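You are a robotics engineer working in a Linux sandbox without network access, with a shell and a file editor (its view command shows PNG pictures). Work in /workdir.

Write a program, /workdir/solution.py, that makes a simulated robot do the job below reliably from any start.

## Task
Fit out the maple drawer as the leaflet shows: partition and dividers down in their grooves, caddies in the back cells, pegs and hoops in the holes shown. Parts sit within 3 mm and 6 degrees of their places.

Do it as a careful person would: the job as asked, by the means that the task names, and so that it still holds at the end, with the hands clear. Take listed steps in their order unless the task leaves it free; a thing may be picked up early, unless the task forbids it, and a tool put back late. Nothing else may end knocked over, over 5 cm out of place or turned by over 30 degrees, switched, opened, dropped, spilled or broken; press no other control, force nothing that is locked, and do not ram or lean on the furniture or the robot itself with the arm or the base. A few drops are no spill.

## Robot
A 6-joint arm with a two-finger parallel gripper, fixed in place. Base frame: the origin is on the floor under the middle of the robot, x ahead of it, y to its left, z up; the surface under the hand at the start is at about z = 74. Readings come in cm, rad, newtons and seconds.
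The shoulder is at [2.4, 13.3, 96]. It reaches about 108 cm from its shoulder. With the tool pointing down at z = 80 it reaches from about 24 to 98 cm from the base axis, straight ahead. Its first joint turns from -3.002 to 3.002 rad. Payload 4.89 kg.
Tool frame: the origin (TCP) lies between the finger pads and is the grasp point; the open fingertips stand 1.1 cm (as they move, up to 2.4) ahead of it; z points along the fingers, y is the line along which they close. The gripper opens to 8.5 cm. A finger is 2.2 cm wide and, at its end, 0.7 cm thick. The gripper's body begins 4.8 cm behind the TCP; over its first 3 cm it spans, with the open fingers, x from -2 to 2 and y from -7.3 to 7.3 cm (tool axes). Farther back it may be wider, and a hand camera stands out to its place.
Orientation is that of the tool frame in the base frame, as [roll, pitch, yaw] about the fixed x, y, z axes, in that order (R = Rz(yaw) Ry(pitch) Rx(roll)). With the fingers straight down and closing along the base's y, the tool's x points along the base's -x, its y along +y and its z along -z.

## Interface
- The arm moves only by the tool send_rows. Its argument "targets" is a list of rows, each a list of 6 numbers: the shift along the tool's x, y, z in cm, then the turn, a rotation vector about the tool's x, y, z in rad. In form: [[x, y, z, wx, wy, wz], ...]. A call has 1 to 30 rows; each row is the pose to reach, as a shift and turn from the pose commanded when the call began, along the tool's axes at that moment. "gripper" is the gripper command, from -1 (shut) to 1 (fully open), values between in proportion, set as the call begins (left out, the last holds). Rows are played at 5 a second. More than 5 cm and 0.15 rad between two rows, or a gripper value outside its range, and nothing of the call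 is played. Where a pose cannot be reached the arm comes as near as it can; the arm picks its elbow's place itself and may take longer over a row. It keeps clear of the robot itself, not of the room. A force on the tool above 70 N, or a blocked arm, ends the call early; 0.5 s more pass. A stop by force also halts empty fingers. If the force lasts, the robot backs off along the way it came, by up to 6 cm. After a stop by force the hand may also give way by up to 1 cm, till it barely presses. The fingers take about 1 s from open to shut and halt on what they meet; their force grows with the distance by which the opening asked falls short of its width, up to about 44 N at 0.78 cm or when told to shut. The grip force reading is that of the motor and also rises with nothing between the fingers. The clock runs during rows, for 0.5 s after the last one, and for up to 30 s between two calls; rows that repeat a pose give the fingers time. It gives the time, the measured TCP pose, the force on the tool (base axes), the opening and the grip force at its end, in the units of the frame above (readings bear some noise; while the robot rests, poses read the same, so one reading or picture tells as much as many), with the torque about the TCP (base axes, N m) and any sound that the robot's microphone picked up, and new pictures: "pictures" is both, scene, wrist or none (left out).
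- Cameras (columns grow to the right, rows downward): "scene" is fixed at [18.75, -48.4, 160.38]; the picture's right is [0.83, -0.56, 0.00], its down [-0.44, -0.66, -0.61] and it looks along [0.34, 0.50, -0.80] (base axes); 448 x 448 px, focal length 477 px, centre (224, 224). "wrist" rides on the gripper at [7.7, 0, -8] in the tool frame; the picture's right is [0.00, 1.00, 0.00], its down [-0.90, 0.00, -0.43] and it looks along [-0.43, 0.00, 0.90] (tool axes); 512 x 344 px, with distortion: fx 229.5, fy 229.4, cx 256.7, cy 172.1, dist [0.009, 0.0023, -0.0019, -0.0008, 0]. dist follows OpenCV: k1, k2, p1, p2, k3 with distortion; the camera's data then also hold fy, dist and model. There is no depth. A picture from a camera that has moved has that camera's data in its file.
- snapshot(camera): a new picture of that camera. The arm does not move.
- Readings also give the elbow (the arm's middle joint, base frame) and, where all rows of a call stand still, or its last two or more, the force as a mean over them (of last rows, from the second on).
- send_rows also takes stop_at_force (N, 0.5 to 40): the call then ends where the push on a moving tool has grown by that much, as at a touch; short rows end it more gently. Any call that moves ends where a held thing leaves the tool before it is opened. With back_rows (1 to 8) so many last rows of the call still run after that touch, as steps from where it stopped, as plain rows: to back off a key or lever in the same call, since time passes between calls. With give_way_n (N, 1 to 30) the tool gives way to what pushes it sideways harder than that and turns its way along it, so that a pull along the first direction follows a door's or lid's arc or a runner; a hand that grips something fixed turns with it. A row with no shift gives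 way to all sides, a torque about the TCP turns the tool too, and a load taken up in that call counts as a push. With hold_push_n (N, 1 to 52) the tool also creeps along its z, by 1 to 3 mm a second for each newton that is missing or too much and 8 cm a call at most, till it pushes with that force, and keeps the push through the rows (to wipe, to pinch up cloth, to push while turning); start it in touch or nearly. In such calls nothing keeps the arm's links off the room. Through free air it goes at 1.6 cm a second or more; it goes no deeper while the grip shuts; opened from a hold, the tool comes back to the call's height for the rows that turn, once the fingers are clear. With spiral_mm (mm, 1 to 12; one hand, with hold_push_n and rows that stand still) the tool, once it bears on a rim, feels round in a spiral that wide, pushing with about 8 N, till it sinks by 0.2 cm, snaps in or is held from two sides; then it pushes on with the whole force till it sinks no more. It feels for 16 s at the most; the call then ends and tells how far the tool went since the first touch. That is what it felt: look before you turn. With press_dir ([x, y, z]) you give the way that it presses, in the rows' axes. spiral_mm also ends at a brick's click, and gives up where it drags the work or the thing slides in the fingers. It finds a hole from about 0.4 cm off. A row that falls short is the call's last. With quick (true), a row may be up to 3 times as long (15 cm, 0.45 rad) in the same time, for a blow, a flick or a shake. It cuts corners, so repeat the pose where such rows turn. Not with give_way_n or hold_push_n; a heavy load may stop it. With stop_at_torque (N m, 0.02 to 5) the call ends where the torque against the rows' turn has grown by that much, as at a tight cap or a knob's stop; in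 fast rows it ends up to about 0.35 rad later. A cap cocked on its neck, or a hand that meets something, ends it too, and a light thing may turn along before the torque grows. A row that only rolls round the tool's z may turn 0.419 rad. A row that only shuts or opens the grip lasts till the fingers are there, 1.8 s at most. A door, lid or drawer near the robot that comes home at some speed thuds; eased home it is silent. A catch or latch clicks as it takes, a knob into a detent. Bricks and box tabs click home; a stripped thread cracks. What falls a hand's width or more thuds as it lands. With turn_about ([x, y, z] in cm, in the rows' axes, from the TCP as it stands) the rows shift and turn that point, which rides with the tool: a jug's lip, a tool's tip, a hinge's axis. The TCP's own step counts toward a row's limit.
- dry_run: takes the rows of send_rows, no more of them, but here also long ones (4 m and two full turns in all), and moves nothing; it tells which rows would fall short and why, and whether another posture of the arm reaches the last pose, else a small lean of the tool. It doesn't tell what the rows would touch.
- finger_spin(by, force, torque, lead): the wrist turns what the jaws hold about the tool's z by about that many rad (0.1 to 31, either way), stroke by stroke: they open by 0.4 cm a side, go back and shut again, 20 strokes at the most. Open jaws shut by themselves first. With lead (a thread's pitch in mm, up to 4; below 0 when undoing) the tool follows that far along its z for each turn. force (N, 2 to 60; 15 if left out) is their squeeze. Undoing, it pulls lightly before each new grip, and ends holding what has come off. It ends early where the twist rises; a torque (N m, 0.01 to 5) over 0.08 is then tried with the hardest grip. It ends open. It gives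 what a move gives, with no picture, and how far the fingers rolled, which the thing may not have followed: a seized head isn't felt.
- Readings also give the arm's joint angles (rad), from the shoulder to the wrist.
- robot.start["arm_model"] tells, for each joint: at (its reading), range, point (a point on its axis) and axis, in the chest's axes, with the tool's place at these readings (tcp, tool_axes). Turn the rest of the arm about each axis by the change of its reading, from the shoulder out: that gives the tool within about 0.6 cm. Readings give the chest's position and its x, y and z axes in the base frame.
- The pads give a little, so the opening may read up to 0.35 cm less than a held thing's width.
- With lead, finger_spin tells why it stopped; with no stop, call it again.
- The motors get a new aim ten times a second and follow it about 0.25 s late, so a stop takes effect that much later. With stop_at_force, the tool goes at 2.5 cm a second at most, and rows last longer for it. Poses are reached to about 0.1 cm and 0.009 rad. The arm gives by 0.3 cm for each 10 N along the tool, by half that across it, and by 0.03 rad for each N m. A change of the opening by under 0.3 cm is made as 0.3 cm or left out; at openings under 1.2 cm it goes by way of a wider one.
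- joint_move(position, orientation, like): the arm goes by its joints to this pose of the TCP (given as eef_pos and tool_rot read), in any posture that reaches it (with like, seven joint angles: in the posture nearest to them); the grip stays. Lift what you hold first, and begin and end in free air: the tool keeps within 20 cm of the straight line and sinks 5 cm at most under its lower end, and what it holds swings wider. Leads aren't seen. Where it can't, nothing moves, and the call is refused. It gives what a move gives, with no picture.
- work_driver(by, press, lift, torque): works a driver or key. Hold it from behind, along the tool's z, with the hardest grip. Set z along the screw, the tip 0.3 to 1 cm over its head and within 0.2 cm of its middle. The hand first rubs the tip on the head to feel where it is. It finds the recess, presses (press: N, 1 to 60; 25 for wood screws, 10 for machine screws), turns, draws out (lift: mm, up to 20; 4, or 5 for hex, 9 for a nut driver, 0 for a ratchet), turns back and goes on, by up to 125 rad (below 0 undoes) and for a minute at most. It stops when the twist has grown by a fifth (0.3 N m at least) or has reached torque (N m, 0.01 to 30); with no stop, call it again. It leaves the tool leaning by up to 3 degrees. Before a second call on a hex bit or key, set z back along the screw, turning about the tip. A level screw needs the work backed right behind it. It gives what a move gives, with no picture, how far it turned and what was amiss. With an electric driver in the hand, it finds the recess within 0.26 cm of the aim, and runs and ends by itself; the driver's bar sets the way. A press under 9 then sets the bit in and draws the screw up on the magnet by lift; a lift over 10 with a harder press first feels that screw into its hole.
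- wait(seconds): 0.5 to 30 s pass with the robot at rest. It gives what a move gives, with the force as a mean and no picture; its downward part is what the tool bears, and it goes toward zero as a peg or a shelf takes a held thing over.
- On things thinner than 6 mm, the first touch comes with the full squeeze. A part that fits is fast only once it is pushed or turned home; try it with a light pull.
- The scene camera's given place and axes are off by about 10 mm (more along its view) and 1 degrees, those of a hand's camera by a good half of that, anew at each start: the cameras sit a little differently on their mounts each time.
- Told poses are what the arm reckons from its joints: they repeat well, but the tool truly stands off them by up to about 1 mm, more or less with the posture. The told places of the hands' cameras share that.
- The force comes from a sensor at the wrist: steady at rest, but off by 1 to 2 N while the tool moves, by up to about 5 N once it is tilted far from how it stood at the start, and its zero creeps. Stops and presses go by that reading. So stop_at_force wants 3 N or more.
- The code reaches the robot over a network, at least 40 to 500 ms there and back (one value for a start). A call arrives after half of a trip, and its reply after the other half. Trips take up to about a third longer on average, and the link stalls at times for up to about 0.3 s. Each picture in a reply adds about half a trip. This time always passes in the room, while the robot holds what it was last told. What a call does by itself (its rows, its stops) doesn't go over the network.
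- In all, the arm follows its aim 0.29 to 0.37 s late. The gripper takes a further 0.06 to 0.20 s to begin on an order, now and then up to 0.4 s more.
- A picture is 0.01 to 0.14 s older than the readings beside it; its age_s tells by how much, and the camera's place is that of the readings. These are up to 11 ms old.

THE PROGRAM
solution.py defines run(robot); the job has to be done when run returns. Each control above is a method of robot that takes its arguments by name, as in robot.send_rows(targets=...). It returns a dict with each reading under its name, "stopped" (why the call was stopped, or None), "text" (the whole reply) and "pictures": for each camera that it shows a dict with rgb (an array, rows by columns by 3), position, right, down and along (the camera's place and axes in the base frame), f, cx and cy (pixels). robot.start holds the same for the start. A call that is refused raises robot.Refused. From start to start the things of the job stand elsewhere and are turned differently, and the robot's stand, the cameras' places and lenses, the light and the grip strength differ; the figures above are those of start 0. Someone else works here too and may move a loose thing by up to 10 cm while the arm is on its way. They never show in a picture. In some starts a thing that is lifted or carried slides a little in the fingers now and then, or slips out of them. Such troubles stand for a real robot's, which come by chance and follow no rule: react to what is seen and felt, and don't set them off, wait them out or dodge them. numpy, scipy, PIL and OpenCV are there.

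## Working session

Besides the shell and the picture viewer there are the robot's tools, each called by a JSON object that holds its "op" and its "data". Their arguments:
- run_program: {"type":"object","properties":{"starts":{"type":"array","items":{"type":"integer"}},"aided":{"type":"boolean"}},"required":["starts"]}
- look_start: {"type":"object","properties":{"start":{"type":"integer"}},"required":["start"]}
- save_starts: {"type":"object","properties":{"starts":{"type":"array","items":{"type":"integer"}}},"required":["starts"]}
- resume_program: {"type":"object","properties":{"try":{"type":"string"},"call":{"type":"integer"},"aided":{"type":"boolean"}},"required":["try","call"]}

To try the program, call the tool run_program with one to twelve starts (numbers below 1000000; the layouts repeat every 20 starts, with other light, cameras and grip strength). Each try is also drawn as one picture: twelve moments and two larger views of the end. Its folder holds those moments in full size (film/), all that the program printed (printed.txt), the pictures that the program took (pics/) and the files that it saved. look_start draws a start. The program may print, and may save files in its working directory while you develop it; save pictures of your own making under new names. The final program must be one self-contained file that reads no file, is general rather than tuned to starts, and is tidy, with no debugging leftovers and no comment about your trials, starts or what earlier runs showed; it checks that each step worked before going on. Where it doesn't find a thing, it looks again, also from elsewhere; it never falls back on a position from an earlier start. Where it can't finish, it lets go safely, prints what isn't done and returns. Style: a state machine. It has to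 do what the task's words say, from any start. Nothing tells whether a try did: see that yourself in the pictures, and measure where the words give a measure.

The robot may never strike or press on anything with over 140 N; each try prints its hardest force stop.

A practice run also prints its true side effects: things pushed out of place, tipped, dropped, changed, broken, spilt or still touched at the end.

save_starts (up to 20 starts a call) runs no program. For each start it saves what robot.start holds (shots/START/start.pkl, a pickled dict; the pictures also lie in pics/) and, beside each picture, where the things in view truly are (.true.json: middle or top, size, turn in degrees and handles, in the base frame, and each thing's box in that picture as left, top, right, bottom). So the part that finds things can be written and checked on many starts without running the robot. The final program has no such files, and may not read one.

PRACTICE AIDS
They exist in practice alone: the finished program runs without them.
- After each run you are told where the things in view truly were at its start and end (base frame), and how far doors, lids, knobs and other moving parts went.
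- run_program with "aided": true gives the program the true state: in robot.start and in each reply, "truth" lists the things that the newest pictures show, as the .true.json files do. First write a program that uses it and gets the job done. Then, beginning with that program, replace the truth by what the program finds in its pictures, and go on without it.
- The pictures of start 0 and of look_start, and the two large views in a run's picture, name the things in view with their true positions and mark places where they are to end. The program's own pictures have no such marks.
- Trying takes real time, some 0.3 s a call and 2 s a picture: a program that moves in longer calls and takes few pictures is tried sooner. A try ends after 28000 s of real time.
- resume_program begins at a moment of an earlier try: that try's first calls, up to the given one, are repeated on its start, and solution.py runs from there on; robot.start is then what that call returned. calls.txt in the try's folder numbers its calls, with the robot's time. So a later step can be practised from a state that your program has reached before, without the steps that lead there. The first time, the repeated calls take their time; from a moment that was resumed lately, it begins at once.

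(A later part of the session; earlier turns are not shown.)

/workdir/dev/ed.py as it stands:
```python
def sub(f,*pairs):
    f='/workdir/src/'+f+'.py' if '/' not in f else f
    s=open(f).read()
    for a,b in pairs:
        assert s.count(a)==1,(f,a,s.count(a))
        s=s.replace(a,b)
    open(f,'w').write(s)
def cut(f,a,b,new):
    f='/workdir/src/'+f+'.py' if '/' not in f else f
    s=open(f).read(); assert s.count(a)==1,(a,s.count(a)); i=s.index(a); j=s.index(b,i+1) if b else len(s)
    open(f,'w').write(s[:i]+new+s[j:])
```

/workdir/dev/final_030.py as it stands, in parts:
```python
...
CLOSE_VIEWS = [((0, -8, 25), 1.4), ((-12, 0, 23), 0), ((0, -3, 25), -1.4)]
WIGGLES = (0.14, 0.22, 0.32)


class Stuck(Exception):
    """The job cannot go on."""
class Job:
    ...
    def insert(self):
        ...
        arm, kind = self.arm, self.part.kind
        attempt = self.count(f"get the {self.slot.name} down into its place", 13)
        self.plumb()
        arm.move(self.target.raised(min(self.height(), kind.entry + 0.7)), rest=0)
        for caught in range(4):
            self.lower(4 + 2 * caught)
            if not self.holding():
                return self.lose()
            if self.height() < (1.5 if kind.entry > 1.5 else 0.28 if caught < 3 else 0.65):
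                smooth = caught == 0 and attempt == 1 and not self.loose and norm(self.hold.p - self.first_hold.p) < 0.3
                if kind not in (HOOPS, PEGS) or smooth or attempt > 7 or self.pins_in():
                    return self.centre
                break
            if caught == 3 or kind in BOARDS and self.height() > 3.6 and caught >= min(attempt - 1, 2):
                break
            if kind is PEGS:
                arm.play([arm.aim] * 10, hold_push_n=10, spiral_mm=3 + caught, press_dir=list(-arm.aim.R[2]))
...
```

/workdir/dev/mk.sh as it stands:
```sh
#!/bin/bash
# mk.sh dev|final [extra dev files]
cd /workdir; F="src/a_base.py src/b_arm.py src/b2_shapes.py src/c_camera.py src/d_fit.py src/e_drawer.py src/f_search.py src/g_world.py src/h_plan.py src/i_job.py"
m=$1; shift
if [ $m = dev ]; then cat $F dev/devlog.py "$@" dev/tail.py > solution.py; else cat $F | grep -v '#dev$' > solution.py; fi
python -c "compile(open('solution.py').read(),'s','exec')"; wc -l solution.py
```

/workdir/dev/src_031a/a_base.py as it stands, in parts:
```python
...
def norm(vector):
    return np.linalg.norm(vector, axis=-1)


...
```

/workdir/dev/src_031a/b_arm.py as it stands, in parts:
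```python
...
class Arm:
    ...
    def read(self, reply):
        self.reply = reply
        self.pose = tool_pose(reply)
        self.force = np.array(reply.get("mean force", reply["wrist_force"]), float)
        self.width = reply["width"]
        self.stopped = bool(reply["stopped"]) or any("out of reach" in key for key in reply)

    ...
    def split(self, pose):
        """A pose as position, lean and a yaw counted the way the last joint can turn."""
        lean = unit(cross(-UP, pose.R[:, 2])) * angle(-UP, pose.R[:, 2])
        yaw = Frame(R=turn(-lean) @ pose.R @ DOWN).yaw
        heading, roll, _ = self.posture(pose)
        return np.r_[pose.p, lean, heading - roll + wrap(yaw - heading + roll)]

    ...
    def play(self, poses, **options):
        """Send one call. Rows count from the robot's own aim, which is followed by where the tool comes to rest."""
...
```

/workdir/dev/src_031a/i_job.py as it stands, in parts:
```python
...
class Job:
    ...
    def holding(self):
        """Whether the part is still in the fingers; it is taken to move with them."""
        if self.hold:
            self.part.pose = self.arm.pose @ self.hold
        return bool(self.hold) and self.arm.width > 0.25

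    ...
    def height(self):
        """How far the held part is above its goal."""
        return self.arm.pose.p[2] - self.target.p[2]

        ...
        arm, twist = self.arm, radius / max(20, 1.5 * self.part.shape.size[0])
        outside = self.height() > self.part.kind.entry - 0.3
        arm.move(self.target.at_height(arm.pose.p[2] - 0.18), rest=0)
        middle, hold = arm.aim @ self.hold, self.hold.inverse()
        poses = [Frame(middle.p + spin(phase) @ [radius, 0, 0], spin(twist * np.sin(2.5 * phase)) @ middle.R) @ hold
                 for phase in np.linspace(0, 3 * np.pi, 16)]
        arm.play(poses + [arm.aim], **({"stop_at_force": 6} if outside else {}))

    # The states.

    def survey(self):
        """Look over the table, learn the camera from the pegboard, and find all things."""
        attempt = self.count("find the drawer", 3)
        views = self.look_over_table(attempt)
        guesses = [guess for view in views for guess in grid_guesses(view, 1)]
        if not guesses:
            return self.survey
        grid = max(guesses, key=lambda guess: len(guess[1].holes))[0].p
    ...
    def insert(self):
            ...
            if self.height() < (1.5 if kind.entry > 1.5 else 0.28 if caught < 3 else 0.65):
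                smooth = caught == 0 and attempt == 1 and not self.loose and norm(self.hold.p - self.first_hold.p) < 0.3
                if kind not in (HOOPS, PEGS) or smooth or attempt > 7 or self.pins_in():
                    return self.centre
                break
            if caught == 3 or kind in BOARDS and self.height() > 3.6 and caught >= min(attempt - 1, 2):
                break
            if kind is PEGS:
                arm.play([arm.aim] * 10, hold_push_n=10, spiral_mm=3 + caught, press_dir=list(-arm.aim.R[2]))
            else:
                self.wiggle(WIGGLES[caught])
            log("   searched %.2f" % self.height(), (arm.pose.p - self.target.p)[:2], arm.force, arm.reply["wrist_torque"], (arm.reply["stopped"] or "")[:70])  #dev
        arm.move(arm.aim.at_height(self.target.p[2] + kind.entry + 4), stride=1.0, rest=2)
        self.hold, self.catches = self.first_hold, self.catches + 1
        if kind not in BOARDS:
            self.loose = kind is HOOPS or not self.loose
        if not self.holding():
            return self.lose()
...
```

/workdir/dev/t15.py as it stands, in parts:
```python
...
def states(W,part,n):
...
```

```bash
cd /workdir/dev && awk '$2>718 && $2<752' ../runs/025_start179/calls.txt; python - <<'E'
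exec(open('ed.py').read())
sub('i_job',
('''                arm.play([arm.aim] * 10, hold_push_n=10, spiral_mm=3 + caught, press_dir=list(-arm.aim.R[2]))
''','''                self.press(3 + caught)
'''),
('''    # The states.
''','''    def press(self, radius):
        """Press a peg that has caught. Only if it stays on the rim, feel round: that would wedge one in its hole."""
        arm = self.arm
        arm.play([arm.aim] * 10, hold_push_n=8, press_dir=list(-arm.aim.R[2]))
        if self.height() > 0.15 and self.holding():
            arm.play([arm.aim] * 10, hold_push_n=10, press_dir=list(-arm.aim.R[2]), spiral_mm=radius)

    # The states.
'''))
E
cat > ../solution.py <<'E'
import numpy as np
from scipy.spatial.transform import Rotation
def run(robot):
    r=robot.start; R=Rotation.from_euler('xyz',r['tool_rot']).as_matrix(); print(r['eef_pos'])
    def show(r): print(r['clock'],r['eef_pos'],r['wrist_force'],r.get('mean force'),r['width'],r['stopped'])
    show(robot.send_rows(targets=[[0.]*6]*10,hold_push_n=8,press_dir=list(-R[2])))
    show(robot.send_rows(targets=[[0,0,.25,0,0,0],[0,0,.5,0,0,0],[0,0,.5,0,0,0]],stop_at_force=6))
    show(robot.send_rows(targets=[[0.]*6]*3,gripper=-0.32))
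    show(robot.send_rows(targets=[[0,0,-2.*k,0,0,0] for k in range(1,5)],pictures='wrist'))
E
```

```text
351 719.9 s send_rows
352 721.5 s send_rows
353 721.9 s snapshot
354 723.5 s send_rows
355 725.9 s send_rows
356 744.1 s send_rows
357 745.5 s send_rows
358 745.9 s snapshot
359 748.0 s send_rows
360 749.3 s send_rows
361 749.7 s snapshot
```

{"op": "resume_program", "data": {"try": "025_start179", "call": 355}}

```text
start 179: the program ran to its end; ended at 734 s after 4 calls; force stops 0; side effects: none; picture: runs/032_start179/film.png
truly, at the start (base frame, cm): maple drawer box middle [50.5, 10.4, 78.3], turned -90.0 degrees; grooved partition middle [52.5, 36.1, 77.8], turned 0.0 degrees; long divider middle [52.5, 40.3, 77.6], turned 0.0 degrees; cross divider middle [52.5, 48.7, 77.6], turned 0.0 degrees; long divider middle [52.5, 44.5, 77.6], turned 0.0 degrees; cross divider middle [52.5, 52.9, 77.6], turned 0.0 degrees; plate peg middle [72.0, 5.3, 77.7], turned -151.0 degrees; plate peg middle [42.4, -18.6, 77.7], turned 60.0 degrees; plate peg middle [40.0, -24.7, 77.7], turned 149.0 degrees; plate peg middle [34.3, -27.8, 77.7], turned -132.0 degrees; lid hoop middle [56.0, -24.0, 79.1], turned -90.0 degrees; lid hoop middle [61.0, -24.0, 79.1], turned -90.0 degrees; lid hoop middle [66.0, -24.0, 79.1], turned -90.0 degrees; lift-out caddy middle [36.7, -17.0, 77.7], turned 2.0 degrees; lift-out caddy middle [38.8, -34.9, 77.7], turned 93.0 degrees; lift-out caddy middle [58.5, -41.3, 77.7], turned -51.0 degrees
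truly, at the end (base frame, cm): maple drawer box middle [50.5, 10.4, 78.3], turned -90.0 degrees; grooved partition middle [52.4, 9.9, 78.2], turned 0.0 degrees; long divider middle [52.4, 16.9, 78.0], turned 0.0 degrees; cross divider middle [56.8, 20.1, 78.0], turned 90.0 degrees; long divider middle [52.4, 23.3, 78.0], turned 0.0 degrees; cross divider middle [48.0, 20.1, 78.0], turned 90.0 degrees; plate peg middle [50.4, 6.8, 79.0], turned 144.0 degrees; plate peg middle [50.4, -1.8, 79.0], turned 146.0 degrees; plate peg middle [42.3, 6.8, 79.0], turned 175.0 degrees; plate peg middle [42.4, -1.8, 79.0], turned -90.0 degrees; lid hoop middle [58.3, 0.3, 79.8], turned -90.0 degrees; lid hoop middle [62.3, 0.3, 79.8], turned -90.0 degrees; lid hoop middle [54.3, 0.3, 79.8], turned -90.0 degrees; lift-out caddy middle [61.0, 13.5, 78.9], turned 90.0 degrees; lift-out caddy middle [61.0, 20.1, 78.9], turned 90.0 degrees; lift-out caddy middle [61.0, 26.5, 78.9], turned -90.0 degrees
[42.3, -1.76, 83.98]
728.9 [42.33, -1.8, 83.1] [-2.4, 0.5, 9.6] [-1.03, 0.41, 5.72] 2.0 None
730.4 [42.29, -1.8, 83.09] [-1.3, 0.5, 3.9] None 2.0 stopped in row 3: the force on the tool changed by as much as was asked; the commanded pose now lies on the row's line, as far along as the tool got
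732.3 [42.3, -1.81, 83.09] [-0.3, -0.5, 1.0] [-0.28, -0.36, 0.96] 2.97 None
734.1 [42.29, -1.77, 91.08] [0.2, 0.3, 0.0] None 2.97 None
```

```bash
cd /workdir/dev && python - <<'E'
exec(open('ed.py').read())
sub('i_job',
('if self.height() > 0.15 and self.holding():','if self.height() > PINS_DOWN and self.holding():'),
('else 0.28 if caught < 3','else PINS_DOWN if caught < 3'),
('WIGGLES = (0.14, 0.22, 0.32)\n','WIGGLES = (0.14, 0.22, 0.32)\n# A peg or hoop counts as down when it is less than this above its goal.\nPINS_DOWN = 0.28\n'))
E
cp final_030.py ../solution.py; awk 'length>120 && !/#dev$/' ../src/*.py
```

```text
(no output)
```

```bash
cd /workdir && dev/mk.sh final && cp solution.py dev/final_033.py && cp -r src dev/src_033 && diff dev/final_030.py solution.py | grep -c '^[<>]'; grep -n "log(\|#dev\|open(" solution.py | grep -v "np.log\|def open_\|\.open_"; python -c "import solution" && grep -n "PINS_DOWN" solution.py; md5sum solution.py
```

```text
2212 solution.py
60
1769:PINS_DOWN = 0.28
1920:        if self.height() > PINS_DOWN and self.holding():
2126:            if self.height() < (1.5 if kind.entry > 1.5 else PINS_DOWN if caught < 3 else 0.65):
099ce15b014925023eea5b4f3466e4ac  solution.py
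```

{"op": "run_program", "data": {"starts": [233,234,235,236,237,238,239,240,241,242]}}

```text
start 233: the program ran to its end; ended at 680 s after 341 calls; force stops 0; side effects: none; picture: runs/033_start233/film.png
truly, at the start (base frame, cm): maple drawer box middle [64.7, 10.1, 78.3], turned -92.0 degrees; grooved partition middle [67.5, 36.1, 77.8], turned 0.0 degrees; long divider middle [67.5, 40.3, 77.6], turned 0.0 degrees; cross divider middle [67.5, 48.7, 77.6], turned 0.0 degrees; long divider middle [67.5, 44.5, 77.6], turned 0.0 degrees; cross divider middle [67.5, 52.9, 77.6], turned 0.0 degrees; plate peg middle [52.4, -34.0, 77.7], turned 161.0 degrees; plate peg middle [57.3, -33.9, 77.7], turned 57.0 degrees; plate peg middle [52.1, -38.8, 77.7], turned 133.0 degrees; plate peg middle [61.4, -43.1, 77.7], turned 38.0 degrees; lid hoop middle [71.0, -24.0, 79.1], turned -90.0 degrees; lid hoop middle [76.0, -24.0, 79.1], turned -90.0 degrees; lid hoop middle [81.0, -24.0, 79.1], turned -90.0 degrees; lift-out caddy middle [55.0, -17.5, 77.7], turned -95.0 degrees; lift-out caddy middle [55.2, -24.8, 77.7], turned -90.0 degrees; lift-out caddy middle [86.8, -38.2, 77.7], turned 138.0 degrees
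truly, at the end (base frame, cm): maple drawer box middle [64.7, 10.1, 78.3], turned -92.0 degrees; grooved partition middle [66.6, 9.6, 78.2], turned -2.0 degrees; long divider middle [66.9, 16.5, 78.0], turned -2.0 degrees; cross divider middle [71.4, 19.5, 78.0], turned 88.0 degrees; long divider middle [67.1, 22.9, 78.0], turned -2.0 degrees; cross divider middle [62.6, 19.8, 78.0], turned 88.0 degrees; plate peg middle [64.1, -2.1, 79.0], turned -123.0 degrees; plate peg middle [64.5, 6.5, 79.0], turned -3.0 degrees; plate peg middle [56.5, 6.8, 79.0], turned 159.0 degrees; plate peg middle [56.1, -1.8, 79.0], turned 71.0 degrees; lid hoop middle [72.2, -0.2, 79.8], turned -92.0 degrees; lid hoop middle [76.2, -0.4, 79.8], turned -93.0 degrees; lid hoop middle [68.2, -0.1, 79.8], turned -93.0 degrees; lift-out caddy middle [75.4, 12.7, 78.9], turned -92.0 degrees; lift-out caddy middle [75.7, 19.3, 78.9], turned -92.0 degrees; lift-out caddy middle [75.9, 25.8, 78.9], turned 88.0 degrees
All parts sit in their places.

start 234: the program ran to its end; ended at 543 s after 330 calls; force stops 0; side effects: none; picture: runs/033_start234/film.png
truly, at the start (base frame, cm): maple drawer box middle [61.5, 14.7, 78.3], turned -87.0 degrees; grooved partition middle [67.5, 41.1, 77.8], turned 0.0 degrees; long divider middle [67.5, 45.3, 77.6], turned 0.0 degrees; cross divider middle [67.5, 53.7, 77.6], turned 0.0 degrees; long divider middle [67.5, 49.5, 77.6], turned 0.0 degrees; cross divider middle [67.5, 57.9, 77.6], turned 0.0 degrees; plate peg middle [49.9, -20.5, 77.7], turned -124.0 degrees; plate peg middle [57.7, -19.7, 77.7], turned 123.0 degrees; plate peg middle [58.8, -15.3, 77.7], turned 83.0 degrees; plate peg middle [54.8, -14.9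, 77.7], turned -41.0 degrees; lid hoop middle [71.0, -19.0, 79.1], turned -90.0 degrees; lid hoop middle [76.0, -19.0, 79.1], turned -90.0 degrees; lid hoop middle [81.0, -19.0, 79.1], turned -90.0 degrees; lift-out caddy middle [53.5, -39.9, 77.7], turned -151.0 degrees; lift-out caddy middle [64.2, -36.1, 77.7], turned 33.0 degrees; lift-out caddy middle [53.3, -27.8, 77.7], turned 0.0 degrees
truly, at the end (base frame, cm): maple drawer box middle [61.5, 14.7, 78.3], turned -87.0 degrees; grooved partition middle [63.4, 14.4, 78.2], turned 2.0 degrees; long divider middle [63.1, 21.3, 78.0], turned 2.0 degrees; cross divider middle [67.4, 24.6, 78.0], turned 93.0 degrees; long divider middle [62.9, 27.6, 78.0], turned 3.0 degrees; cross divider middle [58.6, 24.2, 78.0], turned 92.0 degrees; plate peg middle [53.9, 2.2, 79.0], turned -98.0 degrees; plate peg middle [53.6, 10.8, 79.0], turned 147.0 degrees; plate peg middle [61.6, 11.1, 79.0], turned 132.0 degrees; plate peg middle [61.9, 2.5, 79.0], turned 26.0 degrees; lid hoop middle [69.8, 5.1, 79.8], turned -88.0 degrees; lid hoop middle [73.8, 5.2, 79.8], turned -88.0 degrees; lid hoop middle [65.8, 4.8, 79.8], turned -88.0 degrees; lift-out caddy middle [71.4, 31.4, 78.9], turned -87.0 degrees; lift-out caddy middle [71.6, 24.9, 78.9], turned 93.0 degrees; lift-out caddy middle [72.0, 18.4, 78.9], turned -88.0 degrees
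All parts sit in their places.

start 235: the program ran to its end; ended at 527 s after 321 calls; force stops 0; side effects: none; picture: runs/033_start235/film.png
truly, at the start (base frame, cm): maple drawer box middle [61.0, 20.0, 78.3], turned -86.0 degrees; grooved partition middle [62.5, 46.1, 77.8], turned 0.0 degrees; long divider middle [62.5, 50.3, 77.6], turned 0.0 degrees; cross divider middle [62.5, 58.7, 77.6], turned 0.0 degrees; long divider middle [62.5, 54.5, 77.6], turned 0.0 degrees; cross divider middle [62.5, 62.9, 77.6], turned 0.0 degrees; plate peg middle [49.4, -28.4, 77.7], turned 84.0 degrees; plate peg middle [82.0, -5.8, 77.7], turned -4.0 degrees; plate peg middle [56.8, -13.4, 77.7], turned 123.0 degrees; plate peg middle [66.7, -27.5, 75.0], turned 151.0 degrees; lid hoop middle [66.0, -14.0, 79.1], turned -90.0 degrees; lid hoop middle [71.0, -14.0, 79.1], turned -90.0 degrees; lid hoop middle [76.0, -14.0, 79.1], turned -90.0 degrees; lift-out caddy middle [89.9, -6.4, 77.7], turned 15.0 degrees; lift-out caddy middle [46.3, -14.4, 77.7], turned -90.0 degrees; lift-out caddy middle [68.0, -33.2, 77.7], turned -53.0 degrees
truly, at the end (base frame, cm): maple drawer box middle [61.0, 20.0, 78.3], turned -86.0 degrees; grooved partition middle [63.0, 19.8, 78.2], turned 4.0 degrees; long divider middle [62.1, 33.0, 78.0], turned 4.0 degrees; cross divider middle [66.7, 30.1, 78.0], turned 94.0 degrees; long divider middle [62.5, 26.6, 78.0], turned 4.0 degrees; cross divider middle [57.9, 29.5, 78.0], turned 94.0 degrees; plate peg middle [53.1, 15.9, 79.0], turned 107.0 degrees; plate peg middle [61.7, 7.8, 79.0], turned 63.0 degrees; plate peg middle [61.1, 16.4, 79.0], turned 76.0 degrees; plate peg middle [53.8, 7.3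, 79.0], turned 68.0 degrees; lid hoop middle [65.6, 10.3, 79.8], turned -86.0 degrees; lid hoop middle [69.6, 10.5, 79.8], turned -86.0 degrees; lid hoop middle [73.5, 10.8, 79.8], turned -86.0 degrees; lift-out caddy middle [71.4, 23.8, 78.9], turned 94.0 degrees; lift-out caddy middle [70.9, 30.3, 78.9], turned -86.0 degrees; lift-out caddy middle [70.6, 36.9, 78.9], turned -86.0 degrees
All parts sit in their places.

start 236: the program ran to its end; ended at 549 s after 340 calls; force stops 0; side effects: none; picture: runs/033_start236/film.png
truly, at the start (base frame, cm): maple drawer box middle [56.9, 5.0, 78.3], turned -92.0 degrees; grooved partition middle [57.5, 31.1, 77.8], turned 0.0 degrees; long divider middle [57.5, 35.3, 77.6], turned 0.0 degrees; cross divider middle [57.5, 43.7, 77.6], turned 0.0 degrees; long divider middle [57.5, 39.5, 77.6], turned 0.0 degrees; cross divider middle [57.5, 47.9, 77.6], turned 0.0 degrees; plate peg middle [36.7, -10.4, 77.7], turned -41.0 degrees; plate peg middle [84.9, -24.9, 77.7], turned -84.0 degrees; plate peg middle [76.5, 2.4, 77.7], turned -109.0 degrees; plate peg middle [78.8, -19.5, 77.7], turned 5.0 degrees; lid hoop middle [61.0, -29.0, 79.1], turned -90.0 degrees; lid hoop middle [66.0, -29.0, 79.1], turned -90.0 degrees; lid hoop middle [71.0, -29.0, 79.1], turned -90.0 degrees; lift-out caddy middle [44.1, -23.0, 77.7], turned -86.0 degrees; lift-out caddy middle [45.2, -31.8, 77.7], turned 73.0 degrees; lift-out caddy middle [48.5, -41.8, 77.7], turned -118.0 degrees
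truly, at the end (base frame, cm): maple drawer box middle [56.9, 5.0, 78.3], turned -92.0 degrees; grooved partition middle [58.8, 4.5, 78.2], turned -2.0 degrees; long divider middle [59.1, 11.3, 78.0], turned -2.0 degrees; cross divider middle [63.6, 14.3, 78.0], turned 88.0 degrees; long divider middle [59.3, 17.7, 78.0], turned -2.0 degrees; cross divider middle [54.7, 14.6, 78.0], turned 88.0 degrees; plate peg middle [56.3, -7.2, 79.0], turned 32.0 degrees; plate peg middle [48.3, -6.9, 79.0], turned -67.0 degrees; plate peg middle [56.7, 1.4, 79.0], turned 164.0 degrees; plate peg middle [48.6, 1.7, 79.0], turned 6.0 degrees; lid hoop middle [64.4, -5.4, 79.8], turned -92.0 degrees; lid hoop middle [68.4, -5.6, 79.8], turned -92.0 degrees; lid hoop middle [60.4, -5.2, 79.8], turned -92.0 degrees; lift-out caddy middle [67.7, 7.7, 78.9], turned -92.0 degrees; lift-out caddy middle [67.8, 14.1, 78.9], turned 88.0 degrees; lift-out caddy middle [68.1, 20.7, 78.9], turned -93.0 degrees
All parts sit in their places.

start 237: the program ran to its end; ended at 570 s after 344 calls; force stops 0; side effects: none; picture: runs/033_start237/film.png
truly, at the start (base frame, cm): maple drawer box middle [53.2, 9.9, 78.3], turned -91.0 degrees; grooved partition middle [52.5, 36.1, 77.8], turned 0.0 degrees; long divider middle [52.5, 40.3, 77.6], turned 0.0 degrees; cross divider middle [52.5, 48.7, 77.6], turned 0.0 degrees; long divider middle [52.5, 44.5, 77.6], turned 0.0 degrees; cross divider middle [52.5, 52.9, 77.6], turned 0.0 degrees; plate peg middle [73.8, -23.3, 77.7], turned -75.0 degrees; plate peg middle [36.8, -15.6, 77.7], turned -174.0 degrees; plate peg middle [42.0, -15.1, 77.7], turned 166.0 degrees; plate peg middle [46.8, -18.6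, 77.7], turned 38.0 degrees; lid hoop middle [56.0, -24.0, 79.1], turned -90.0 degrees; lid hoop middle [61.0, -24.0, 79.1], turned -90.0 degrees; lid hoop middle [66.0, -24.0, 79.1], turned -90.0 degrees; lift-out caddy middle [38.1, -34.2, 77.7], turned -73.0 degrees; lift-out caddy middle [37.4, -24.7, 77.7], turned -108.0 degrees; lift-out caddy middle [60.9, -41.1, 77.7], turned -124.0 degrees
truly, at the end (base frame, cm): maple drawer box middle [53.2, 9.9, 78.3], turned -91.0 degrees; grooved partition middle [55.0, 9.4, 78.2], turned -1.0 degrees; long divider middle [55.2, 16.3, 78.0], turned -1.0 degrees; cross divider middle [59.6, 19.5, 78.0], turned 89.0 degrees; long divider middle [55.3, 22.7, 78.0], turned -1.0 degrees; cross divider middle [50.8, 19.6, 78.0], turned 89.0 degrees; plate peg middle [44.9, -2.2, 79.0], turned -61.0 degrees; plate peg middle [45.1, 6.4, 79.0], turned -177.0 degrees; plate peg middle [53.0, 6.2, 79.0], turned 138.0 degrees; plate peg middle [52.9, -2.3, 79.0], turned 107.0 degrees; lid hoop middle [56.9, -0.2, 79.8], turned -91.0 degrees; lid hoop middle [60.9, -0.3, 79.8], turned -91.0 degrees; lid hoop middle [64.9, -0.4, 79.8], turned -91.0 degrees; lift-out caddy middle [63.9, 19.4, 78.9], turned -91.0 degrees; lift-out caddy middle [64.0, 12.8, 78.9], turned -91.0 degrees; lift-out caddy middle [64.1, 25.8, 78.9], turned -91.0 degrees
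All parts sit in their places.

start 238: the program ran to its end; ended at 630 s after 347 calls; force stops 0; side effects: none; picture: runs/033_start238/film.png
truly, at the start (base frame, cm): maple drawer box middle [71.6, 5.0, 78.3], turned -90.0 degrees; grooved partition middle [72.5, 31.1, 77.8], turned 0.0 degrees; long divider middle [72.5, 35.3, 77.6], turned 0.0 degrees; cross divider middle [72.5, 43.7, 77.6], turned 0.0 degrees; long divider middle [72.5, 39.5, 77.6], turned 0.0 degrees; cross divider middle [72.5, 47.9, 77.6], turned 0.0 degrees; plate peg middle [91.3, 11.8, 77.7], turned 116.0 degrees; plate peg middle [52.3, -9.7, 77.7], turned -150.0 degrees; plate peg middle [72.8, -45.1, 77.7], turned 149.0 degrees; plate peg middle [54.7, -41.3, 77.7], turned 134.0 degrees; lid hoop middle [76.0, -29.0, 79.1], turned -90.0 degrees; lid hoop middle [81.0, -29.0, 79.1], turned -90.0 degrees; lid hoop middle [86.0, -29.0, 79.1], turned -90.0 degrees; lift-out caddy middle [59.2, -21.1, 77.7], turned -85.0 degrees; lift-out caddy middle [60.6, -29.9, 77.7], turned -10.0 degrees; lift-out caddy middle [63.5, -42.8, 77.7], turned -78.0 degrees
truly, at the end (base frame, cm): maple drawer box middle [71.6, 5.0, 78.3], turned -90.0 degrees; grooved partition middle [73.5, 4.6, 78.2], turned 0.0 degrees; long divider middle [73.5, 11.4, 78.0], turned 0.0 degrees; cross divider middle [77.9, 14.7, 78.0], turned 90.0 degrees; long divider middle [73.4, 17.8, 78.0], turned 0.0 degrees; cross divider middle [69.1, 14.6, 78.0], turned 90.0 degrees; plate peg middle [71.5, -7.2, 79.0], turned 127.0 degrees; plate peg middle [71.5, 1.4, 79.0], turned 166.0 degrees; plate peg middle [63.5, -7.2, 79.0], turned 176.0 degrees; plate peg middle [63.5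, 1.4, 79.0], turned 162.0 degrees; lid hoop middle [79.5, -5.0, 79.8], turned -90.0 degrees; lid hoop middle [83.5, -5.0, 79.8], turned -90.0 degrees; lid hoop middle [75.5, -5.0, 79.8], turned -90.0 degrees; lift-out caddy middle [82.1, 8.1, 78.9], turned -90.0 degrees; lift-out caddy middle [82.2, 14.7, 78.9], turned -90.0 degrees; lift-out caddy middle [82.2, 21.2, 78.9], turned -90.0 degrees
All parts sit in their places.

start 239: the program ran to its end; ended at 632 s after 351 calls; force stops 0; side effects: none; picture: runs/033_start239/film.png
truly, at the start (base frame, cm): maple drawer box middle [50.5, 10.4, 78.3], turned -90.0 degrees; grooved partition middle [52.5, 36.1, 77.8], turned 0.0 degrees; long divider middle [52.5, 40.3, 77.6], turned 0.0 degrees; cross divider middle [52.5, 48.7, 77.6], turned 0.0 degrees; long divider middle [52.5, 44.5, 77.6], turned 0.0 degrees; cross divider middle [52.5, 52.9, 77.6], turned 0.0 degrees; plate peg middle [72.0, 5.3, 77.7], turned -151.0 degrees; plate peg middle [42.4, -18.6, 77.7], turned 60.0 degrees; plate peg middle [40.0, -24.7, 77.7], turned 149.0 degrees; plate peg middle [34.3, -27.8, 77.7], turned -132.0 degrees; lid hoop middle [56.0, -24.0, 79.1], turned -90.0 degrees; lid hoop middle [61.0, -24.0, 79.1], turned -90.0 degrees; lid hoop middle [66.0, -24.0, 79.1], turned -90.0 degrees; lift-out caddy middle [36.7, -17.0, 77.7], turned 2.0 degrees; lift-out caddy middle [38.8, -34.9, 77.7], turned 93.0 degrees; lift-out caddy middle [58.5, -41.3, 77.7], turned -51.0 degrees
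truly, at the end (base frame, cm): maple drawer box middle [50.5, 10.4, 78.3], turned -90.0 degrees; grooved partition middle [52.4, 10.0, 78.2], turned 0.0 degrees; long divider middle [52.4, 16.8, 78.0], turned 0.0 degrees; cross divider middle [56.8, 20.0, 78.0], turned 90.0 degrees; long divider middle [52.5, 23.2, 78.0], turned 0.0 degrees; cross divider middle [48.0, 20.1, 78.0], turned 90.0 degrees; plate peg middle [50.4, 6.8, 79.0], turned 152.0 degrees; plate peg middle [50.3, -1.8, 79.0], turned 137.0 degrees; plate peg middle [42.4, 6.8, 79.0], turned -172.0 degrees; plate peg middle [42.3, -1.8, 79.0], turned -97.0 degrees; lid hoop middle [58.3, 0.3, 79.8], turned -90.0 degrees; lid hoop middle [62.3, 0.3, 79.8], turned -90.0 degrees; lid hoop middle [54.3, 0.4, 79.8], turned -90.0 degrees; lift-out caddy middle [61.0, 13.5, 78.9], turned 90.0 degrees; lift-out caddy middle [61.0, 20.0, 78.9], turned 90.0 degrees; lift-out caddy middle [61.0, 26.5, 78.9], turned -90.0 degrees
All parts sit in their places.

start 240: the program ran to its end; ended at 684 s after 381 calls; force stops 0; side effects: none; picture: runs/033_start240/film.png
truly, at the start (base frame, cm): maple drawer box middle [51.6, 15.0, 78.3], turned -90.0 degrees; grooved partition middle [52.5, 41.1, 77.8], turned 0.0 degrees; long divider middle [52.5, 45.3, 77.6], turned 0.0 degrees; cross divider middle [52.5, 53.7, 77.6], turned 0.0 degrees; long divider middle [52.5, 49.5, 77.6], turned 0.0 degrees; cross divider middle [52.5, 57.9, 77.6], turned 0.0 degrees; plate peg middle [32.7, 2.1, 77.7], turned -155.0 degrees; plate peg middle [74.6, -25.9, 77.7], turned 91.0 degrees; plate peg middle [69.8, -18.7, 77.7], turned -12.0 degrees; plate peg middle [57.9, -33.3, 75.0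], turned -1.0 degrees; lid hoop middle [56.0, -19.0, 79.1], turned -90.0 degrees; lid hoop middle [61.0, -19.0, 79.1], turned -90.0 degrees; lid hoop middle [66.0, -19.0, 79.1], turned -90.0 degrees; lift-out caddy middle [37.9, -11.4, 77.7], turned -95.0 degrees; lift-out caddy middle [41.4, -18.9, 77.7], turned -89.0 degrees; lift-out caddy middle [42.2, -30.1, 77.7], turned -111.0 degrees
truly, at the end (base frame, cm): maple drawer box middle [51.6, 15.0, 78.3], turned -90.0 degrees; grooved partition middle [53.5, 14.6, 78.2], turned 0.0 degrees; long divider middle [53.5, 21.5, 78.0], turned 0.0 degrees; cross divider middle [57.9, 24.7, 78.0], turned 90.0 degrees; long divider middle [53.5, 27.9, 78.0], turned 0.0 degrees; cross divider middle [49.1, 24.7, 78.0], turned 90.0 degrees; plate peg middle [51.5, 11.4, 79.0], turned -59.0 degrees; plate peg middle [43.5, 11.4, 79.0], turned 147.0 degrees; plate peg middle [51.5, 2.8, 79.0], turned -8.0 degrees; plate peg middle [43.5, 2.8, 79.0], turned -154.0 degrees; lid hoop middle [55.5, 5.0, 79.8], turned -90.0 degrees; lid hoop middle [59.5, 5.0, 79.8], turned -90.0 degrees; lid hoop middle [63.5, 5.0, 79.8], turned -90.0 degrees; lift-out caddy middle [62.2, 18.1, 78.9], turned -90.0 degrees; lift-out caddy middle [62.2, 24.7, 78.9], turned -90.0 degrees; lift-out caddy middle [62.2, 31.2, 78.9], turned -90.0 degrees
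All parts sit in their places.

start 241: the program ran to its end; ended at 673 s after 324 calls; force stops 0; side effects: none; picture: runs/033_start241/film.png
truly, at the start (base frame, cm): maple drawer box middle [51.6, 15.0, 78.3], turned -90.0 degrees; grooved partition middle [52.5, 41.1, 77.8], turned 0.0 degrees; long divider middle [52.5, 45.3, 77.6], turned 0.0 degrees; cross divider middle [52.5, 53.7, 77.6], turned 0.0 degrees; long divider middle [52.5, 49.5, 77.6], turned 0.0 degrees; cross divider middle [52.5, 57.9, 77.6], turned 0.0 degrees; plate peg middle [73.1, -14.6, 77.7], turned -115.0 degrees; plate peg middle [74.1, 2.4, 77.7], turned 128.0 degrees; plate peg middle [74.2, -5.2, 77.7], turned 55.0 degrees; plate peg middle [72.8, -10.2, 77.7], turned -120.0 degrees; lid hoop middle [56.0, -19.0, 79.1], turned -90.0 degrees; lid hoop middle [61.0, -19.0, 79.1], turned -90.0 degrees; lid hoop middle [66.0, -19.0, 79.1], turned -90.0 degrees; lift-out caddy middle [56.3, -36.3, 77.7], turned -123.0 degrees; lift-out caddy middle [40.9, -16.7, 77.7], turned -99.0 degrees; lift-out caddy middle [37.7, -28.9, 77.7], turned 9.0 degrees
truly, at the end (base frame, cm): maple drawer box middle [51.6, 15.0, 78.3], turned -90.0 degrees; grooved partition middle [53.5, 14.6, 78.2], turned 0.0 degrees; long divider middle [53.5, 21.5, 78.0], turned 0.0 degrees; cross divider middle [57.9, 24.7, 78.0], turned 90.0 degrees; long divider middle [53.5, 27.9, 78.0], turned 0.0 degrees; cross divider middle [49.1, 24.7, 78.0], turned 90.0 degrees; plate peg middle [43.5, 2.8, 79.0], turned -108.0 degrees; plate peg middle [51.5, 11.4, 79.0], turned 162.0 degrees; plate peg middle [51.5, 2.8, 79.0], turned 41.0 degrees; plate peg middle [43.5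, 11.4, 79.0], turned -173.0 degrees; lid hoop middle [55.5, 4.9, 79.8], turned -90.0 degrees; lid hoop middle [59.5, 4.9, 79.8], turned -90.0 degrees; lid hoop middle [63.5, 4.9, 79.8], turned -90.0 degrees; lift-out caddy middle [62.2, 31.1, 78.9], turned -90.0 degrees; lift-out caddy middle [62.2, 18.0, 78.9], turned -90.0 degrees; lift-out caddy middle [62.2, 24.6, 78.9], turned 90.0 degrees
All parts sit in their places.

start 242: the program ran to its end; ended at 768 s after 418 calls; force stops 0; side effects: none; picture: runs/033_start242/film.png
truly, at the start (base frame, cm): maple drawer box middle [60.3, 9.6, 78.3], turned -90.0 degrees; grooved partition middle [62.5, 36.1, 77.8], turned 0.0 degrees; long divider middle [62.5, 40.3, 77.6], turned 0.0 degrees; cross divider middle [62.5, 48.7, 77.6], turned 0.0 degrees; long divider middle [62.5, 44.5, 77.6], turned 0.0 degrees; cross divider middle [62.5, 52.9, 77.6], turned 0.0 degrees; plate peg middle [42.7, -15.8, 77.7], turned 75.0 degrees; plate peg middle [46.9, -29.3, 77.7], turned -120.0 degrees; plate peg middle [76.2, -39.3, 77.7], turned -167.0 degrees; plate peg middle [87.6, -21.7, 77.7], turned -166.0 degrees; lid hoop middle [66.0, -24.0, 79.1], turned -90.0 degrees; lid hoop middle [71.0, -24.0, 79.1], turned -90.0 degrees; lid hoop middle [76.0, -24.0, 79.1], turned -90.0 degrees; lift-out caddy middle [51.1, -18.1, 77.7], turned 67.0 degrees; lift-out caddy middle [65.8, -42.2, 77.7], turned -3.0 degrees; lift-out caddy middle [51.1, -40.8, 77.7], turned -3.0 degrees
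truly, at the end (base frame, cm): maple drawer box middle [60.3, 9.6, 78.3], turned -90.0 degrees; grooved partition middle [62.2, 9.2, 78.2], turned 0.0 degrees; long divider middle [62.1, 16.1, 78.0], turned 0.0 degrees; cross divider middle [66.6, 19.3, 78.0], turned 90.0 degrees; long divider middle [62.1, 22.5, 78.0], turned 0.0 degrees; cross divider middle [57.8, 19.2, 78.0], turned 90.0 degrees; plate peg middle [60.2, 5.9, 79.0], turned 26.0 degrees; plate peg middle [60.3, -2.6, 79.0], turned -56.0 degrees; plate peg middle [52.3, -2.6, 79.0], turned -148.0 degrees; plate peg middle [52.2, 6.0, 79.0], turned -144.0 degrees; lid hoop middle [68.3, -0.4, 79.8], turned -90.0 degrees; lid hoop middle [72.2, -0.5, 79.8], turned -90.0 degrees; lid hoop middle [64.3, -0.4, 79.8], turned -90.0 degrees; lift-out caddy middle [70.9, 12.7, 78.9], turned 90.0 degrees; lift-out caddy middle [70.8, 19.2, 78.9], turned -90.0 degrees; lift-out caddy middle [70.9, 25.7, 78.9], turned 90.0 degrees
All parts sit in their places.
```

```bash
cd /workdir; md5sum solution.py dev/final_033.py; ls runs/033_start233; cat > dev/z19.py <<'E'
import numpy as np
# drawer x y turn | partition, long, cross, long, cross (x y turn) | pegs (x y) | hoops, caddies (x y turn)
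D={
233:"64.7 10.1 -92|66.6 9.6 -2,66.9 16.5 -2,71.4 19.5 88,67.1 22.9 -2,62.6 19.8 88|64.1 -2.1,64.5 6.5,56.5 6.8,56.1 -1.8|72.2 -0.2 -92,76.2 -0.4 -93,68.2 -0.1 -93,75.4 12.7 -92,75.7 19.3 -92,75.9 25.8 88",
234:"61.5 14.7 -87|63.4 14.4 2,63.1 21.3 2,67.4 24.6 93,62.9 27.6 3,58.6 24.2 92|53.9 2.2,53.6 10.8,61.6 11.1,61.9 2.5|69.8 5.1 -88,73.8 5.2 -88,65.8 4.8 -88,71.4 31.4 -87,71.6 24.9 93,72.0 18.4 -88",
235:"61.0 20.0 -86|63.0 19.8 4,62.1 33.0 4,66.7 30.1 94,62.5 26.6 4,57.9 29.5 94|53.1 15.9,61.7 7.8,61.1 16.4,53.8 7.3|65.6 10.3 -86,69.6 10.5 -86,73.5 10.8 -86,71.4 23.8 94,70.9 30.3 -86,70.6 36.9 -86",
236:"56.9 5.0 -92|58.8 4.5 -2,59.1 11.3 -2,63.6 14.3 88,59.3 17.7 -2,54.7 14.6 88|56.3 -7.2,48.3 -6.9,56.7 1.4,48.6 1.7|64.4 -5.4 -92,68.4 -5.6 -92,60.4 -5.2 -92,67.7 7.7 -92,67.8 14.1 88,68.1 20.7 -93",
237:"53.2 9.9 -91|55.0 9.4 -1,55.2 16.3 -1,59.6 19.5 89,55.3 22.7 -1,50.8 19.6 89|44.9 -2.2,45.1 6.4,53.0 6.2,52.9 -2.3|56.9 -0.2 -91,60.9 -0.3 -91,64.9 -0.4 -91,63.9 19.4 -91,64.0 12.8 -91,64.1 25.8 -91",
238:"71.6 5.0 -90|73.5 4.6 0,73.5 11.4 0,77.9 14.7 90,73.4 17.8 0,69.1 14.6 90|71.5 -7.2,71.5 1.4,63.5 -7.2,63.5 1.4|79.5 -5.0 -90,83.5 -5.0 -90,75.5 -5.0 -90,82.1 8.1 -90,82.2 14.7 -90,82.2 21.2 -90",
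239:"50.5 10.4 -90|52.4 10.0 0,52.4 16.8 0,56.8 20.0 90,52.5 23.2 0,48.0 20.1 90|50.4 6.8,50.3 -1.8,42.4 6.8,42.3 -1.8|58.3 0.3 -90,62.3 0.3 -90,54.3 0.4 -90,61.0 13.5 90,61.0 20.0 90,61.0 26.5 -90",
240:"51.6 15.0 -90|53.5 14.6 0,53.5 21.5 0,57.9 24.7 90,53.5 27.9 0,49.1 24.7 90|51.5 11.4,43.5 11.4,51.5 2.8,43.5 2.8|55.5 5.0 -90,59.5 5.0 -90,63.5 5.0 -90,62.2 18.1 -90,62.2 24.7 -90,62.2 31.2 -90",
241:"51.6 15.0 -90|53.5 14.6 0,53.5 21.5 0,57.9 24.7 90,53.5 27.9 0,49.1 24.7 90|43.5 2.8,51.5 11.4,51.5 2.8,43.5 11.4|55.5 4.9 -90,59.5 4.9 -90,63.5 4.9 -90,62.2 31.1 -90,62.2 18.0 -90,62.2 24.6 90",
242:"60.3 9.6 -90|62.2 9.2 0,62.1 16.1 0,66.6 19.3 90,62.1 22.5 0,57.8 19.2 90|60.2 5.9,60.3 -2.6,52.3 -2.6,52.2 6.0|68.3 -0.4 -90,72.2 -0.5 -90,64.3 -0.4 -90,70.9 12.7 90,70.8 19.2 -90,70.9 25.7 90"}
G=np.array([(0,9.645,0),(0,16.5,0),(0,22.905,0),(4.4,19.73,90),(-4.4,19.73,90)]+[(8.65,y,90) for y in (13.17,19.7,26.17)]+[(x,0,90) for x in (10,6,2)]+[(x,y,0) for x in (-2,-10) for y in (6.45,-2.15)])
for s,t in D.items():
    d,*rest=t.split('|'); d=np.array(d.split(),float); P=[np.array(p.split(),float) for r in rest for p in r.split(',')]; best=None
    for dy in np.arange(-.5,.51,.05):
        a=np.radians(d[2]+90+dy); R=np.array([[np.cos(a),-np.sin(a)],[np.sin(a),np.cos(a)]]); W=(G[:,:2]+[1.9,-10.05])@R.T+d[:2]
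        e=np.array([np.linalg.norm(W-p[:2],axis=1) for p in P]); k=e.argmin(1)
        turn=max(abs((p[2]-np.degrees(a)-G[j,2]+90)%180-90) for p,j in zip(P,k) if len(p)>2)
        c=((e.min(1)**2).sum(),e.min(1).max(),turn,len(set(k))); best=min(best or c,c)
    print(s,'worst %.1f mm, %.1f deg, %d places filled'%(10*best[1],best[2],best[3]))
E
python dev/z19.py
python - <<'E'
import glob
for d in sorted(glob.glob('/workdir/runs/033_*')):
    L=[l.split() for l in open(d+'/calls.txt')]; T=[float(l[1]) for l in L]; N=[l[3] for l in L]
    sn=[i for i,n in enumerate(N) if n=='snapshot']; runs=[];cur=[0]
    for k in range(1,len(sn)):
        if sn[k]-sn[k-1]<=3 and T[sn[k]]-T[sn[k-1]]>2.9: cur.append(k)
        else: runs.append(cur); cur=[k]
    runs.append(cur)
    print(d[-3:],len(sn),'look rounds (picture numbers):',[(r[0],r[-1],int(T[sn[r[0]]])) for r in runs if len(r)>=4])
E
```

```text
099ce15b014925023eea5b4f3466e4ac  solution.py
099ce15b014925023eea5b4f3466e4ac  dev/final_033.py
calls.txt
film
film.png
pics
printed.txt
solution.py
233 worst 1.0 mm, 0.7 deg, 15 places filled
234 worst 1.6 mm, 0.5 deg, 15 places filled
235 worst 1.8 mm, 0.2 deg, 15 places filled
236 worst 2.0 mm, 0.7 deg, 15 places filled
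237 worst 2.0 mm, 0.0 deg, 15 places filled
238 worst 1.1 mm, 0.1 deg, 15 places filled
239 worst 1.1 mm, 0.2 deg, 15 places filled
240 worst 1.0 mm, 0.1 deg, 15 places filled
241 worst 1.1 mm, 0.1 deg, 15 places filled
242 worst 1.0 mm, 0.2 deg, 15 places filled
233 99 look rounds (picture numbers): [(0, 12, 2), (15, 18, 112), (23, 26, 160), (31, 34, 206), (62, 65, 440), (78, 81, 545), (94, 98, 658)]
234 98 look rounds (picture numbers): [(0, 12, 3), (15, 18, 102), (21, 24, 131), (29, 32, 164), (76, 79, 435), (82, 85, 466), (93, 97, 524)]
235 96 look rounds (picture numbers): [(0, 12, 2), (16, 19, 99), (22, 25, 126), (28, 31, 154), (70, 73, 385), (91, 95, 509)]
236 101 look rounds (picture numbers): [(0, 12, 3), (16, 19, 100), (22, 25, 130), (28, 31, 158), (67, 72, 375), (85, 88, 471), (96, 100, 530)]
237 101 look rounds (picture numbers): [(0, 12, 4), (15, 18, 101), (21, 24, 130), (27, 30, 158), (60, 63, 359), (66, 69, 393), (90, 93, 519), (96, 100, 551)]
238 103 look rounds (picture numbers): [(0, 20, 3), (23, 26, 141), (29, 32, 172), (35, 38, 203), (98, 102, 610)]
239 99 look rounds (picture numbers): [(0, 12, 3), (15, 18, 107), (23, 26, 158), (29, 32, 193), (60, 63, 401), (72, 75, 481), (78, 81, 515), (94, 98, 611)]
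240 114 look rounds (picture numbers): [(0, 12, 2), (15, 18, 102), (22, 25, 135), (28, 31, 164), (48, 53, 289), (71, 74, 433), (78, 81, 471), (84, 87, 510), (93, 100, 566), (108, 113, 660)]
241 95 look rounds (picture numbers): [(0, 12, 3), (15, 18, 116), (21, 24, 153), (27, 30, 189), (89, 94, 644)]
242 123 look rounds (picture numbers): [(0, 12, 3), (15, 18, 105), (22, 25, 140), (30, 33, 179), (63, 66, 415), (76, 83, 484), (86, 89, 534), (112, 115, 711), (118, 122, 747)]
```

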